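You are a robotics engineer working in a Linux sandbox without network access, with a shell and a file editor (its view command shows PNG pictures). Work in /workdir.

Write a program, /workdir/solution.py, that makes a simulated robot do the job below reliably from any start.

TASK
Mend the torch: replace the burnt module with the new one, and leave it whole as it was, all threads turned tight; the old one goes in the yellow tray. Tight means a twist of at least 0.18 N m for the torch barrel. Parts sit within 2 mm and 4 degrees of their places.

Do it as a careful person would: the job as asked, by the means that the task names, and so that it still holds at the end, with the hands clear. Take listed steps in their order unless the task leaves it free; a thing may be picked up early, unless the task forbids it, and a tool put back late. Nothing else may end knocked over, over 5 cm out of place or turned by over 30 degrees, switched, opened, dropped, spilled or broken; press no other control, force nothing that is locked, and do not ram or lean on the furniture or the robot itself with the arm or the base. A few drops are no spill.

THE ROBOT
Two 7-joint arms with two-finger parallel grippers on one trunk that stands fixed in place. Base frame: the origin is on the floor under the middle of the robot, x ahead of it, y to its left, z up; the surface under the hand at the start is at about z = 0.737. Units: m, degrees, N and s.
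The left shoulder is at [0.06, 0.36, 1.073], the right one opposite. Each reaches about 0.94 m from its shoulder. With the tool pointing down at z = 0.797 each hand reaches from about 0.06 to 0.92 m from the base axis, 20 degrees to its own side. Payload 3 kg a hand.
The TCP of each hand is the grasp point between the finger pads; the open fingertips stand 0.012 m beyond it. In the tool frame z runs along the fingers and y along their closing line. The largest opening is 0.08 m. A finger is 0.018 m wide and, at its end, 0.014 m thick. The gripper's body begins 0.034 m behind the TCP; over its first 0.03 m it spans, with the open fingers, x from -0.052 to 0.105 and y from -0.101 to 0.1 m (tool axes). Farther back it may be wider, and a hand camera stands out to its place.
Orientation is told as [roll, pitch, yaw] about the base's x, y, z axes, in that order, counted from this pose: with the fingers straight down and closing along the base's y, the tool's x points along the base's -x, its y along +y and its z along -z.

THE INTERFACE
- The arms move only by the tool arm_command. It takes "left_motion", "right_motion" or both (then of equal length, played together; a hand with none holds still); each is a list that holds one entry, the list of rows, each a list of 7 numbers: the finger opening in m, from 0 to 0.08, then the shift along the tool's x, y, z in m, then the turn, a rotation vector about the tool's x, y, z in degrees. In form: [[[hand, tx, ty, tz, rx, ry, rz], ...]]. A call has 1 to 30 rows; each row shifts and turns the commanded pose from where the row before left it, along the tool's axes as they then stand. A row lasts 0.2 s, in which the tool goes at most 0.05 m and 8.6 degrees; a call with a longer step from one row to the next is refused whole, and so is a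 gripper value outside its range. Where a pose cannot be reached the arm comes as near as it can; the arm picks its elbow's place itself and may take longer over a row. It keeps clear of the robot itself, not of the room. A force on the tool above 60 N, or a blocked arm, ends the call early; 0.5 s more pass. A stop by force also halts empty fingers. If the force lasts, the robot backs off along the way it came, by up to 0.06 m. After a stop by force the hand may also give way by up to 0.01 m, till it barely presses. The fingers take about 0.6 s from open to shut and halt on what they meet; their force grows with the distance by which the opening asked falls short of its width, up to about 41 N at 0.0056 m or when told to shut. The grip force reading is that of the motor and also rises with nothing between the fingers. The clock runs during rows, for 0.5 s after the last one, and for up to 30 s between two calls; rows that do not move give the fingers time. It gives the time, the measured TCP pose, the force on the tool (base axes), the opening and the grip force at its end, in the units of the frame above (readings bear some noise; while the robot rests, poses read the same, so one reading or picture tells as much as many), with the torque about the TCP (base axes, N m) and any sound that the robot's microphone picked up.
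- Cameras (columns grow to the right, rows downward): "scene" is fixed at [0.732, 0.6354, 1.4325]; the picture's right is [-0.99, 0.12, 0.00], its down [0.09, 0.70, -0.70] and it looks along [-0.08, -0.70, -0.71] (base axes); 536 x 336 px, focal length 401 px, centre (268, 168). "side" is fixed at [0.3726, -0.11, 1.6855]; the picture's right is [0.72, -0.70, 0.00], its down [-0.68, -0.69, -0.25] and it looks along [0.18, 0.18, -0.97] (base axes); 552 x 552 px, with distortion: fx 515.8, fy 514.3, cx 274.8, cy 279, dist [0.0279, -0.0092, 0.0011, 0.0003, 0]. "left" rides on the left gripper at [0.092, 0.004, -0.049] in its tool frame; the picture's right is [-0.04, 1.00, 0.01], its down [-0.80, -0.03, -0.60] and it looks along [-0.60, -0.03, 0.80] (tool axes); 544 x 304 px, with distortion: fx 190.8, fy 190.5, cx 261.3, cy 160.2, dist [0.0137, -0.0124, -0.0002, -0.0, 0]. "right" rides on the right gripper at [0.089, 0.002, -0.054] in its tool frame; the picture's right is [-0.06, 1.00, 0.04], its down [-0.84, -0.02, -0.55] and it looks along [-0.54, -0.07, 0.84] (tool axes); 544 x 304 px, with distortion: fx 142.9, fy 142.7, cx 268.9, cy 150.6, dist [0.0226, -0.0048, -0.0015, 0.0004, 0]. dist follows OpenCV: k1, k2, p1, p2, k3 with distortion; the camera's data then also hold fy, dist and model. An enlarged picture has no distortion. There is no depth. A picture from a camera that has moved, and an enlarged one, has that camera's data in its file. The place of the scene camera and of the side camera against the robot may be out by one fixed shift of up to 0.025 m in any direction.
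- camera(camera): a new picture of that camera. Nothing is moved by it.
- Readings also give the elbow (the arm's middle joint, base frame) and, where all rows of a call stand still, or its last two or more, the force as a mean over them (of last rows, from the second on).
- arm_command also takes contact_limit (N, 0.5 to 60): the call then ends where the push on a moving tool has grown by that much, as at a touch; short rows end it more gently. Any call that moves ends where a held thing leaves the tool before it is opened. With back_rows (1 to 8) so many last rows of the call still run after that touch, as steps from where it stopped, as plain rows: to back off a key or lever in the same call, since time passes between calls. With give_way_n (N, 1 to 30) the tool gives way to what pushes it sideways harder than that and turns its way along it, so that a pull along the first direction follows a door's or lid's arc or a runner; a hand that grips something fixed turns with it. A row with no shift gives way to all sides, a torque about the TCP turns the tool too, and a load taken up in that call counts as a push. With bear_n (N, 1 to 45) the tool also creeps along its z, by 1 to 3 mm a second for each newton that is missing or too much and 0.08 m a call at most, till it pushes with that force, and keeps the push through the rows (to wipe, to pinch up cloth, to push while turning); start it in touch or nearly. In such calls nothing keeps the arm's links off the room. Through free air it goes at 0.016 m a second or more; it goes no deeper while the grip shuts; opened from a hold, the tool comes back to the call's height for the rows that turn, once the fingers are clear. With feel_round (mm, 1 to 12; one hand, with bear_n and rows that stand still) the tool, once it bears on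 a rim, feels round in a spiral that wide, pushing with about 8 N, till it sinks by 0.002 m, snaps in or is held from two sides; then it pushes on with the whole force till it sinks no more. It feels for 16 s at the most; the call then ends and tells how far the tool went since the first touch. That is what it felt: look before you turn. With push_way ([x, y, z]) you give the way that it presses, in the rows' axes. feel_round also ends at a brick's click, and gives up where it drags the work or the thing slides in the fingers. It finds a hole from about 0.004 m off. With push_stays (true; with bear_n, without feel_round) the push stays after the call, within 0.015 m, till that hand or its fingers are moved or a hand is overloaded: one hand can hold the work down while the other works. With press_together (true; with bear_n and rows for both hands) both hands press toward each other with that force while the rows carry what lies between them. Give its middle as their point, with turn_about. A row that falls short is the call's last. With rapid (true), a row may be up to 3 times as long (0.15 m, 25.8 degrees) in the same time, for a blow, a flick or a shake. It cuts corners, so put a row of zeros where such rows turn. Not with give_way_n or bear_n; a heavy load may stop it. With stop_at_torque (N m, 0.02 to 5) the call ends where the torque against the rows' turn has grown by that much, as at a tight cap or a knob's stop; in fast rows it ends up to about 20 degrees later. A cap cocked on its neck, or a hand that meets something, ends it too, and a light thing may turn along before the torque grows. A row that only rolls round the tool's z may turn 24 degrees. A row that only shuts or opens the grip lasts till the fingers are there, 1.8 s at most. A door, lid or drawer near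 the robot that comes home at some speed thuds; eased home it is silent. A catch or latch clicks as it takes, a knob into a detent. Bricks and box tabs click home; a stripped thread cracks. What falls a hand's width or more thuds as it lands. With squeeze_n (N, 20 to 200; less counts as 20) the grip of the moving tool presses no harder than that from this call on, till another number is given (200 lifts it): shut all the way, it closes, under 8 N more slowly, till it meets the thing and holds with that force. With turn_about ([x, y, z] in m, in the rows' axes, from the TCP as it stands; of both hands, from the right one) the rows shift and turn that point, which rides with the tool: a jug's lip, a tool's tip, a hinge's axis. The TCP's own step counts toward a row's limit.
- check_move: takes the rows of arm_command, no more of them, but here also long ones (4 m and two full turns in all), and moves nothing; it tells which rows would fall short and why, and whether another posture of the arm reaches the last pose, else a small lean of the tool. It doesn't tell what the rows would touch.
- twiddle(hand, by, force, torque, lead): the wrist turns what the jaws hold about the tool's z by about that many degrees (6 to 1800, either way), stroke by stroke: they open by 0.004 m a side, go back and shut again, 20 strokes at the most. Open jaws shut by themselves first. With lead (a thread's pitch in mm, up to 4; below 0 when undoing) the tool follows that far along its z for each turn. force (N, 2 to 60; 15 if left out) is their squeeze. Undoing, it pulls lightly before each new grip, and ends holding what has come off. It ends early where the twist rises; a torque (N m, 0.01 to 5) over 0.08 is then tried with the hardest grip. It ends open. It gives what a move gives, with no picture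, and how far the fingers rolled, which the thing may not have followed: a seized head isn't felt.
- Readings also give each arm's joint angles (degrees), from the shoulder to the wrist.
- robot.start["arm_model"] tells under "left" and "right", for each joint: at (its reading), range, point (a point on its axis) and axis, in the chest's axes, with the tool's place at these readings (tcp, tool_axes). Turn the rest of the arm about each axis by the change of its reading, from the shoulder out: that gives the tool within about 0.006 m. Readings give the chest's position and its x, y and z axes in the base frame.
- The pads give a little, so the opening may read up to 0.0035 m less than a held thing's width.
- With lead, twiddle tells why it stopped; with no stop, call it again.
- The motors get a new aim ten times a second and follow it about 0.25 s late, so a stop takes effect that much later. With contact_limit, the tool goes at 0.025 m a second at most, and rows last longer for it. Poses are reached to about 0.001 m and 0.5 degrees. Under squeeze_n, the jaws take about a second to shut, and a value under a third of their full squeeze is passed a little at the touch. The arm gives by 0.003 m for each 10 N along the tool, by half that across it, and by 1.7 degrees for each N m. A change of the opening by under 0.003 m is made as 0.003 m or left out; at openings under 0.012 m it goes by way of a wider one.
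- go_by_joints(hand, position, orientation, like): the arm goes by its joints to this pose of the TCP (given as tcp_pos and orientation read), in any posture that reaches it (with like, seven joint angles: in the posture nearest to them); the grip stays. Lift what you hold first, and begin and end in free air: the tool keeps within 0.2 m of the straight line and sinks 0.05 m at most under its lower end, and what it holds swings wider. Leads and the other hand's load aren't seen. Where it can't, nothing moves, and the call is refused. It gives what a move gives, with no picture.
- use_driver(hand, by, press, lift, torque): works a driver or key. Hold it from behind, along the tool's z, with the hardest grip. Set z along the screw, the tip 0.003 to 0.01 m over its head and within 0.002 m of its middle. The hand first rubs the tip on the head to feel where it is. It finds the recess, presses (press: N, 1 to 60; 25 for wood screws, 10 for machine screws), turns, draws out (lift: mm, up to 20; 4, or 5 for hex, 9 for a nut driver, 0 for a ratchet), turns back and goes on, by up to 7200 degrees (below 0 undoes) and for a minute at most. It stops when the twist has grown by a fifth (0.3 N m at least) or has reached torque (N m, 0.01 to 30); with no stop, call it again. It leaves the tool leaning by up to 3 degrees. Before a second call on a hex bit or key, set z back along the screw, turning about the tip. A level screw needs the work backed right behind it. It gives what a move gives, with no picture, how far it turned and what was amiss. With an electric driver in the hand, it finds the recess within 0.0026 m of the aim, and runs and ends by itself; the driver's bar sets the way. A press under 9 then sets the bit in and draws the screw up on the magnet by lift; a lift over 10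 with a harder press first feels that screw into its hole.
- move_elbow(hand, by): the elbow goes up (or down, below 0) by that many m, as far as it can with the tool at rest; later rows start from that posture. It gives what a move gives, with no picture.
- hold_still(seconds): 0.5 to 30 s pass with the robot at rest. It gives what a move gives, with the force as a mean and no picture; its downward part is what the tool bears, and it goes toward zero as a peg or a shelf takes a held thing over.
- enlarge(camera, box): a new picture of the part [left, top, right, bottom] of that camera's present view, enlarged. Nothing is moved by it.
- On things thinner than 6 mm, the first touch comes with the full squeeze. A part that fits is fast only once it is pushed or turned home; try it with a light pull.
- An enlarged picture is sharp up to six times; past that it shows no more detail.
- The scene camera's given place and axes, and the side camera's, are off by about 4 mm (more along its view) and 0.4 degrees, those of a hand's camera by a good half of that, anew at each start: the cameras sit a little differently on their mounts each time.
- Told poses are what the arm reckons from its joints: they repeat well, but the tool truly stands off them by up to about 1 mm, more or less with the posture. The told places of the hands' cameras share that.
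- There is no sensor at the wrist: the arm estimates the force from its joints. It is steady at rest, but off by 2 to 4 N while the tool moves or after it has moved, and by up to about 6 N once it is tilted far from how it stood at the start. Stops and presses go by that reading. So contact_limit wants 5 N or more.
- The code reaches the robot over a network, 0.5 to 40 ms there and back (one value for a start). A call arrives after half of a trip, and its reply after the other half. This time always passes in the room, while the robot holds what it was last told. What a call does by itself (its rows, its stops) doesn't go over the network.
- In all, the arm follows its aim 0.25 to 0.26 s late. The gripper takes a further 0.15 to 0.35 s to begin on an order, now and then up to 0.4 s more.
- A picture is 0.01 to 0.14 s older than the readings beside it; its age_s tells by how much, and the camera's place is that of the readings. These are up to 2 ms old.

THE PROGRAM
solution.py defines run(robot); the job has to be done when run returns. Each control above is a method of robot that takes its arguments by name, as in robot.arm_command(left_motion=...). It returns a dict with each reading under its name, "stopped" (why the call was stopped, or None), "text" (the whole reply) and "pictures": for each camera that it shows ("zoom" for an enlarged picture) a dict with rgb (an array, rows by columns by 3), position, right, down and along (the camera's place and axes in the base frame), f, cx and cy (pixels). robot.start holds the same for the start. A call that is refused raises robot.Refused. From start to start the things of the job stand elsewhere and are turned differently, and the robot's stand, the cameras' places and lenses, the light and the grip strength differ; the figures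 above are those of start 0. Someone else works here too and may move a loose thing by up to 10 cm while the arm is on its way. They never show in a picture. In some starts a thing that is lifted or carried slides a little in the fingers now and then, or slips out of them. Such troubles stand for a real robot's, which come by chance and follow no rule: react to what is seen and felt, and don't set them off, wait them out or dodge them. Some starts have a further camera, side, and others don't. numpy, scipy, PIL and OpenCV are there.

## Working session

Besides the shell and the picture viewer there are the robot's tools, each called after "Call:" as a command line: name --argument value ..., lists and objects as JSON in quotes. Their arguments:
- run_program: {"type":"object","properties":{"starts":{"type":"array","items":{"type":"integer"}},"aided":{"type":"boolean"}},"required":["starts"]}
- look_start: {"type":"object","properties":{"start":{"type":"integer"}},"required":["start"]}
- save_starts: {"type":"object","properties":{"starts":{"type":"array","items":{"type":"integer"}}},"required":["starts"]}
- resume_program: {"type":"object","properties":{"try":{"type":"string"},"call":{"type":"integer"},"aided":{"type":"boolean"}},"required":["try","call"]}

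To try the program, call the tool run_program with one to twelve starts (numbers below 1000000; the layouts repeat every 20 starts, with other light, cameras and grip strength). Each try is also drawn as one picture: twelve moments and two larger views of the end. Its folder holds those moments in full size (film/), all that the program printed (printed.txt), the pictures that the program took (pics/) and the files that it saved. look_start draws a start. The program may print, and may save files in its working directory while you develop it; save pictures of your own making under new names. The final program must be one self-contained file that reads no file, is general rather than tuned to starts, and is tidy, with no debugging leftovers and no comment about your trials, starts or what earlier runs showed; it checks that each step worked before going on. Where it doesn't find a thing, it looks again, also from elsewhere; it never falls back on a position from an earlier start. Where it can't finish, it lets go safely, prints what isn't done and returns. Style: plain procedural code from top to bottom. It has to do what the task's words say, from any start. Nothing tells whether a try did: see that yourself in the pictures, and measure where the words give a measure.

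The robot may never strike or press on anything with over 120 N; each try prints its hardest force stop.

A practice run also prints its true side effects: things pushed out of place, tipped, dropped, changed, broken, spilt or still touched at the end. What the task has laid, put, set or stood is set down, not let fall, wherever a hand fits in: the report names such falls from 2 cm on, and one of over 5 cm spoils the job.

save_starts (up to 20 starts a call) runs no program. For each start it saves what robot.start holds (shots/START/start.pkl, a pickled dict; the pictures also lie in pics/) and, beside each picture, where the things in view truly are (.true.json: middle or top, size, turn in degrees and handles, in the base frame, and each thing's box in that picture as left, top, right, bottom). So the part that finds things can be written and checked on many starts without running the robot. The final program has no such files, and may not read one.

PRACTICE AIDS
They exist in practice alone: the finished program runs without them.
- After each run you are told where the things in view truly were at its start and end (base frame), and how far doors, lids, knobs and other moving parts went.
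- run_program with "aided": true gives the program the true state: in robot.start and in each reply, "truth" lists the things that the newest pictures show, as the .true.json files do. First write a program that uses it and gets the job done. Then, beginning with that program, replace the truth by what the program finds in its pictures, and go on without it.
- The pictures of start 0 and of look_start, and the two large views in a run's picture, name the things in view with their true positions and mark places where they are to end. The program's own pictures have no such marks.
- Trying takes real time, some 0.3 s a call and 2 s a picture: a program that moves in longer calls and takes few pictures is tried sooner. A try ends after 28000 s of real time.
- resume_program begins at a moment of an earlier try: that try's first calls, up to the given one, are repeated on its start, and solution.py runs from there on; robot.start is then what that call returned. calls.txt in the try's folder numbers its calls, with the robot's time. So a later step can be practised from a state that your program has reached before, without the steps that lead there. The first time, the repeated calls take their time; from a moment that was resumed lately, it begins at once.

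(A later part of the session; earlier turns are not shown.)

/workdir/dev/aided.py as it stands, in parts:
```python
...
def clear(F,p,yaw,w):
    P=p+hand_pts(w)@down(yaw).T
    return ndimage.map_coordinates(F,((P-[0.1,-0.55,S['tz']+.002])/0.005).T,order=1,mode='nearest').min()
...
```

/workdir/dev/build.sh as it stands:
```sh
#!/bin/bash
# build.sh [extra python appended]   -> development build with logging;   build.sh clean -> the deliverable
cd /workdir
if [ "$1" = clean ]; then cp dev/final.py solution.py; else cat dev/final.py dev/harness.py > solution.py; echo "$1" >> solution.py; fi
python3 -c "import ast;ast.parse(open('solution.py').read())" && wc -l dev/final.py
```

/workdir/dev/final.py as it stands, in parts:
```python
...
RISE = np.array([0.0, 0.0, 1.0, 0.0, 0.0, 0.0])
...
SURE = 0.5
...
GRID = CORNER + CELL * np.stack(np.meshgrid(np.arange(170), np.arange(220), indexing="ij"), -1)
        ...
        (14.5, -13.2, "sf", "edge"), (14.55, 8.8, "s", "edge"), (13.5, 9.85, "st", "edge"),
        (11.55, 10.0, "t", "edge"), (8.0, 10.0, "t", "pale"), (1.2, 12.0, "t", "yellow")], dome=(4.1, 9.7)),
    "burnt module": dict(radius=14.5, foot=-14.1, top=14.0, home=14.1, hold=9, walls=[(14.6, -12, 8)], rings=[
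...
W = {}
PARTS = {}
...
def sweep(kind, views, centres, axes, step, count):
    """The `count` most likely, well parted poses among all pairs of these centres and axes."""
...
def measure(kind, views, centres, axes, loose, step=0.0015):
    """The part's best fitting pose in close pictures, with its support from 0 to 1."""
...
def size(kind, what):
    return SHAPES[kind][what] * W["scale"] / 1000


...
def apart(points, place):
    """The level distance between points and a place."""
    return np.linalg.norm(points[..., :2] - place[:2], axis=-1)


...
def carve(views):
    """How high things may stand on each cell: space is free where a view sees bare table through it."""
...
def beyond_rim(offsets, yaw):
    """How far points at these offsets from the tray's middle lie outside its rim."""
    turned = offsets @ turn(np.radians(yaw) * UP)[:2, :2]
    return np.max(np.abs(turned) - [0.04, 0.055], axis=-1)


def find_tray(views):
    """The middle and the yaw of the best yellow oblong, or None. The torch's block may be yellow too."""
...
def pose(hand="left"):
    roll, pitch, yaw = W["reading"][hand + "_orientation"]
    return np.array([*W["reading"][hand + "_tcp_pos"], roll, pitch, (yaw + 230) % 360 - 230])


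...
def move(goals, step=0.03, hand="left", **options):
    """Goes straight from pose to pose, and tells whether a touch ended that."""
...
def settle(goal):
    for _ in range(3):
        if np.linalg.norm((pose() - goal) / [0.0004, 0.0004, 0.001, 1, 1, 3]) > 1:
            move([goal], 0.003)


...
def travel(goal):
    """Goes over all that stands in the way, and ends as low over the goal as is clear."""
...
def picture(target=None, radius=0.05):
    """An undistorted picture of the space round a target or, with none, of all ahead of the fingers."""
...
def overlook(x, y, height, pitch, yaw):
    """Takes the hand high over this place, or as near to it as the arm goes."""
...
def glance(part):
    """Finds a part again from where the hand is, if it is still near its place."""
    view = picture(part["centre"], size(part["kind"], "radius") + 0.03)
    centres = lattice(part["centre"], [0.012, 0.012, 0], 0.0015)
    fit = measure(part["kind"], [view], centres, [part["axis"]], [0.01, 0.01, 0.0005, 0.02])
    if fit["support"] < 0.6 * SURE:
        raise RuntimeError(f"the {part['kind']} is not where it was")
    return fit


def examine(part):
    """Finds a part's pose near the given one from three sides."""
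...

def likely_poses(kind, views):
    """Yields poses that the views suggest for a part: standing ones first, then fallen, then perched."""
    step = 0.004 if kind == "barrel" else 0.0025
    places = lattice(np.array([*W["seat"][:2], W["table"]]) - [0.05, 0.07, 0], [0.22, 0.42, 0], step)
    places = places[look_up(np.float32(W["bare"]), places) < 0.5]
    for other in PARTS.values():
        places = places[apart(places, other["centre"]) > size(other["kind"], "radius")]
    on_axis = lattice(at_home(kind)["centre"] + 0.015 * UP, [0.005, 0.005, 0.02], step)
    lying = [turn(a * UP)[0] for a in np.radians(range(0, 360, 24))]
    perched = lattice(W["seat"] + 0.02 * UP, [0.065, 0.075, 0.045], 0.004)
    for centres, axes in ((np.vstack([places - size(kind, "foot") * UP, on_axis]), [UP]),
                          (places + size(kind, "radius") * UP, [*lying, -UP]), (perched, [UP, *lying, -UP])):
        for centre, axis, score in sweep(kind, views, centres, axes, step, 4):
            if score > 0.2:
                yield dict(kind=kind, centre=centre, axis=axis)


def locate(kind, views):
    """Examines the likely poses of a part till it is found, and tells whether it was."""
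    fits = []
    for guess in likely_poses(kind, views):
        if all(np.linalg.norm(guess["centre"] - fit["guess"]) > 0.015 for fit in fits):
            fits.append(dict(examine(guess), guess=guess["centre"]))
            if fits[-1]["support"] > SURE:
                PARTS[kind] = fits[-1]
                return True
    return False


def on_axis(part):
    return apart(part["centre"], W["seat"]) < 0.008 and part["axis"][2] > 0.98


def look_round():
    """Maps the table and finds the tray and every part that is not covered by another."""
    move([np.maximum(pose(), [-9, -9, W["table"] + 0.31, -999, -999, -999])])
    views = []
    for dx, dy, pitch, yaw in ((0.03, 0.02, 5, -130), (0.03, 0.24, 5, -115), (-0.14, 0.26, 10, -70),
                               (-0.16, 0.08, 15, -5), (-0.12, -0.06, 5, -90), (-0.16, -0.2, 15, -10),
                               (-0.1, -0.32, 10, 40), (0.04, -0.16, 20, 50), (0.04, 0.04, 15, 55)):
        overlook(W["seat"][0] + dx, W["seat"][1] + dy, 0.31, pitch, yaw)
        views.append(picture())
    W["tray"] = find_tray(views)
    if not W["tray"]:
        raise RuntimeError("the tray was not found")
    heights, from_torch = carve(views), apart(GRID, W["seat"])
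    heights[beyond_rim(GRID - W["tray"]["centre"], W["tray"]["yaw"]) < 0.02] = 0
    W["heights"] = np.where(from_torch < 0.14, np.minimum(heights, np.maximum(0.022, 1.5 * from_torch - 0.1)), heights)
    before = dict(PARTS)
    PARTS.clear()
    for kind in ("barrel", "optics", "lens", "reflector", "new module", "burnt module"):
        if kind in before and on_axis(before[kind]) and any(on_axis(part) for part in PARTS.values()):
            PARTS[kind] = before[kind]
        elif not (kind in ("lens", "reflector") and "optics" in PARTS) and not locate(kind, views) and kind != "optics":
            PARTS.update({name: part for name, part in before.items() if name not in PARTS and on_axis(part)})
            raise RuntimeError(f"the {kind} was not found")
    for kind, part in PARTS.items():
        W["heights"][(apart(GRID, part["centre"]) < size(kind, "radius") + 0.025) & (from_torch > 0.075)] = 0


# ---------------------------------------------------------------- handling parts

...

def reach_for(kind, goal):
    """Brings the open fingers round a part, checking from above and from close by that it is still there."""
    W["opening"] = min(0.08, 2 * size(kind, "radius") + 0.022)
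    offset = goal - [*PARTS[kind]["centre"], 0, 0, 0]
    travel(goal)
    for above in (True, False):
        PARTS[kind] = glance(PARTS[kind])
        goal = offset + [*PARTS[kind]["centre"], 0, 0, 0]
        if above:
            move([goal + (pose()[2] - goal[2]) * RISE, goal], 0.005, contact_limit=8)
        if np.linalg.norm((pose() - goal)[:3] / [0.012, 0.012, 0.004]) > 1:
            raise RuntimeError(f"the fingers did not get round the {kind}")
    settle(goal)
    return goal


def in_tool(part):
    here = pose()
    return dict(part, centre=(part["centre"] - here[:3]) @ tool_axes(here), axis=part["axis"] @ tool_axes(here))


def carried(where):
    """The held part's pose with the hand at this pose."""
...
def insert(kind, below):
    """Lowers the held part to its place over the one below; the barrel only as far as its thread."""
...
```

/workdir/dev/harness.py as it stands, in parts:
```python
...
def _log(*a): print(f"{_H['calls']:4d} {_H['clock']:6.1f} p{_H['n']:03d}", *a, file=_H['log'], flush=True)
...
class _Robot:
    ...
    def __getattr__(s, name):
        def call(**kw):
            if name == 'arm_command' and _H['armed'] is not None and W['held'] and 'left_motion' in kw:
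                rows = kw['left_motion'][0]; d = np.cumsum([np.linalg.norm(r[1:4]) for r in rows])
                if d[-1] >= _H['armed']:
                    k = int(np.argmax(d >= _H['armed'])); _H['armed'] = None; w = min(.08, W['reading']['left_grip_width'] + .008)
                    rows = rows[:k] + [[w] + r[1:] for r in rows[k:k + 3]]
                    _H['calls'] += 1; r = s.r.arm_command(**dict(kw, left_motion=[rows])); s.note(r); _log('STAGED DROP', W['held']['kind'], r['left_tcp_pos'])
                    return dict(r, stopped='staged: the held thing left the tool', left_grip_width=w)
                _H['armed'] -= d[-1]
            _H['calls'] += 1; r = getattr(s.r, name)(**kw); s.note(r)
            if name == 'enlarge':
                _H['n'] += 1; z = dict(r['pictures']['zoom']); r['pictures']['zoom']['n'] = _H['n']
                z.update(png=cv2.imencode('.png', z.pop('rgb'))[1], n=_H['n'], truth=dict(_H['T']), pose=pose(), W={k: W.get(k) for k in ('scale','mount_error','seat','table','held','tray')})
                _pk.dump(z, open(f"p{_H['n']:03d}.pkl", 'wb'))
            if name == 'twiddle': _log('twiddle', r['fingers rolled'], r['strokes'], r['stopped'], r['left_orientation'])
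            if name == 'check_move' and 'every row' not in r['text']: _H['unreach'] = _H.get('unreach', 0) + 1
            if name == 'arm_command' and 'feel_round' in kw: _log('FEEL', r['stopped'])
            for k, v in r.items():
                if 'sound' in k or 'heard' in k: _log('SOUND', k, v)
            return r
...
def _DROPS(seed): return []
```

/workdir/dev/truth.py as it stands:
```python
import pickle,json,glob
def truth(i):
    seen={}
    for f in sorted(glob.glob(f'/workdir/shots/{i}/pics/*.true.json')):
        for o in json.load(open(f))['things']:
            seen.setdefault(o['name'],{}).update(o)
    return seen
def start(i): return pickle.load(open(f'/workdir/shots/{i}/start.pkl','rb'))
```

View /workdir/dev/m2.png

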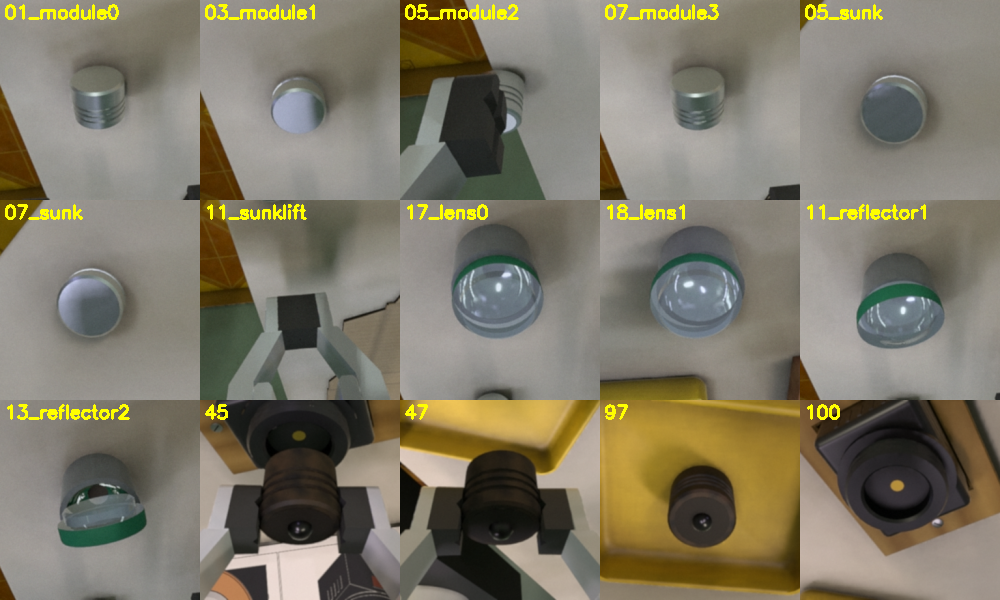

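```bash
cd /workdir; python3 - <<'E'
s=open('dev/final.py').read()
def rep(a,b,n=1):
    global s
    assert s.count(a)==n,(a,s.count(a)); s=s.replace(a,b)
rep('''(8.0, 10.0, "t", "pale"), (1.2, 12.0, "t", "yellow")], dome=(4.1, 9.7)),''','''(8.0, 10.0, "t", "pale"), (1.2, 12.0, "t", "yellow"),
        (9.0, -14.1, "f", "pale")], dome=(4.1, 9.7)),''')
a=s.index('def reach_for('); b=s.index('def in_tool(')
s=s[:a]+'''def reach_for(kind, goal):
    """Brings the open fingers round a part, checking from above that it is still there.

    A last look from close by corrects the pose, unless something hides the part."""
    W["opening"] = min(0.08, 2 * size(kind, "radius") + 0.022)
    offset = goal - [*PARTS[kind]["centre"], 0, 0, 0]
    travel(goal)
    fit = glance(PARTS[kind])
    if fit["support"] < 0.6 * SURE:
        raise RuntimeError(f"the {kind} is not where it was")
    goal = offset + [*fit["centre"], 0, 0, 0]
    move([goal + (pose()[2] - goal[2]) * RISE, goal], 0.005, contact_limit=8)
    if np.linalg.norm((pose() - goal)[:3]) > 0.004:
        raise RuntimeError(f"the fingers did not get round the {kind}")
    close = glance(fit)
    PARTS[kind] = close if close["support"] > 0.7 * fit["support"] else fit
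    goal = offset + [*PARTS[kind]["centre"], 0, 0, 0]
    settle(goal)
    return goal


'''+s[b:]
rep('''    """Finds a part again from where the hand is, if it is still near its place."""''','''    """Finds a part's place near the given one from where the hand is."""''')
rep('''    fit = measure(part["kind"], [view], centres, [part["axis"]], [0.01, 0.01, 0.0005, 0.02])
    if fit["support"] < 0.6 * SURE:
        raise RuntimeError(f"the {part['kind']} is not where it was")
    return fit
''','''    return measure(part["kind"], [view], centres, [part["axis"]], [0.01, 0.01, 0.0005, 0.02])
''')
rep('''def likely_poses(kind, views):''','''def buried(centres):
    """Whether a part with its middle here would be inside the case or its block."""
    return (apart(centres, W["seat"]) < 0.03) & (centres[..., 2] < W["seat"][2] + 0.008)


def likely_poses(kind, views):''')
rep('''        for centre, axis, score in sweep(kind, views, centres, axes, step, 4):''','''        for centre, axis, score in sweep(kind, views, centres[~buried(centres)], axes, step, 4):''')
a=s.index('def locate('); b=s.index('def on_axis(')
s=s[:a]+'''def locate(kind, guesses):
    """Examines poses that a part may have till it is found, and tells whether it was."""
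    tried = []
    for guess in guesses:
        if all(np.linalg.norm(guess["centre"] - centre) > 0.015 for centre in tried):
            tried.append(guess["centre"])
            fit = examine(guess)
            if fit["support"] > SURE and not buried(fit["centre"]):
                PARTS[kind] = fit
                return True
    return False


'''+s[b:]
a=s.index('def look_round('); b=s.index('# ---------------------------------------------------------------- handling')
s=s[:a]+'''def survey():
    """Maps the table and finds the tray. Gives the views that were taken for it."""
    move([np.maximum(pose(), [-9, -9, W["table"] + 0.31, -999, -999, -999])])
    views = []
    for dx, dy, pitch, yaw in ((0.03, 0.02, 5, -130), (0.03, 0.24, 5, -115), (-0.14, 0.26, 10, -70),
                               (-0.16, 0.08, 15, -5), (-0.12, -0.06, 5, -90), (-0.16, -0.2, 15, -10),
                               (-0.1, -0.32, 10, 40), (0.04, -0.16, 20, 50), (0.04, 0.04, 15, 55)):
        overlook(W["seat"][0] + dx, W["seat"][1] + dy, 0.31, pitch, yaw)
        views.append(picture())
    W["tray"] = find_tray(views)
    if not W["tray"]:
        raise RuntimeError("the tray was not found")
    heights, from_torch = carve(views), apart(GRID, W["seat"])
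    heights[beyond_rim(GRID - W["tray"]["centre"], W["tray"]["yaw"]) < 0.02] = 0
    W["heights"] = np.where(from_torch < 0.14, np.minimum(heights, np.maximum(0.022, 1.5 * from_torch - 0.1)), heights)
    return views


def look_round():
    """Finds every part that is not covered by another: first those that are still where they were."""
    views, before = survey(), dict(PARTS)
    PARTS.clear()
    for kind, part in before.items():
        if not on_axis(part):
            locate(kind, [part])
    for kind in ("barrel", "optics", "lens", "reflector", "new module", "burnt module"):
        rivals = {"optics": {"lens", "reflector"}, "lens": {"optics"}, "reflector": {"optics"}}.get(kind, set())
        if PARTS.keys() & {kind, *rivals}:
            continue
        if kind in before and on_axis(before[kind]) and any(on_axis(part) for part in PARTS.values()):
            PARTS[kind] = before[kind]
        elif not locate(kind, likely_poses(kind, views)) and kind != "optics":
            PARTS.update({name: part for name, part in before.items() if name not in PARTS and on_axis(part)})
            raise RuntimeError(f"the {kind} was not found")
    for kind, part in PARTS.items():
        W["heights"][(apart(GRID, part["centre"]) < size(kind, "radius") + 0.025) & (apart(GRID, W["seat"]) > 0.075)] = 0


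'''+s[b:]
open('dev/final.py','w').write(s)
h=open('dev/harness.py').read()
h=h.replace("""            if name == 'arm_command' and 'feel_round' in kw:""","""            if name == 'arm_command' and r['stopped'] and kw.get('contact_limit') != 6: _log('STOP', r['stopped'][:75], r['left_tcp_pos'], r['left_orientation'], r['left_wrist_force'])
            if name == 'arm_command' and 'feel_round' in kw:""")
open('dev/harness.py','w').write(h)
E
cat > dev/seed.py <<'E'
import sys; sys.path.insert(0,'/workdir/dev')
from truth import start
def seed(i):
    s=start(i); return int(abs(sum(s['left_joint angles'] + s['left_tcp_pos'])) * 1e4 + s['pictures']['left']['f'] * 100)
if __name__=='__main__':
    d={}
    for a in sys.argv[1:]:
        i,n,m=a.split(':'); d.setdefault(seed(int(i)),[]).append((int(n),float(m)))
    print(f"def _DROPS(seed): return {d}.get(seed, [])")
E
dev/build.sh "$(python3 dev/seed.py 13:2:0.03 25:2:0.12 26:5:0.04 32:5:0.14 34:4:0.10 36:3:0.06 37:1:0.14 38:6:0.10)"; tail -1 solution.py
```

```text
1016 dev/final.py
def _DROPS(seed): return {2042826: [(2, 0.03)], 1641676: [(2, 0.12)], 2205351: [(5, 0.04)], 2255119: [(5, 0.14)], 2208677: [(4, 0.1)], 1853950: [(3, 0.06)], 1851288: [(1, 0.14)], 1856991: [(6, 0.1)]}.get(seed, [])
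```

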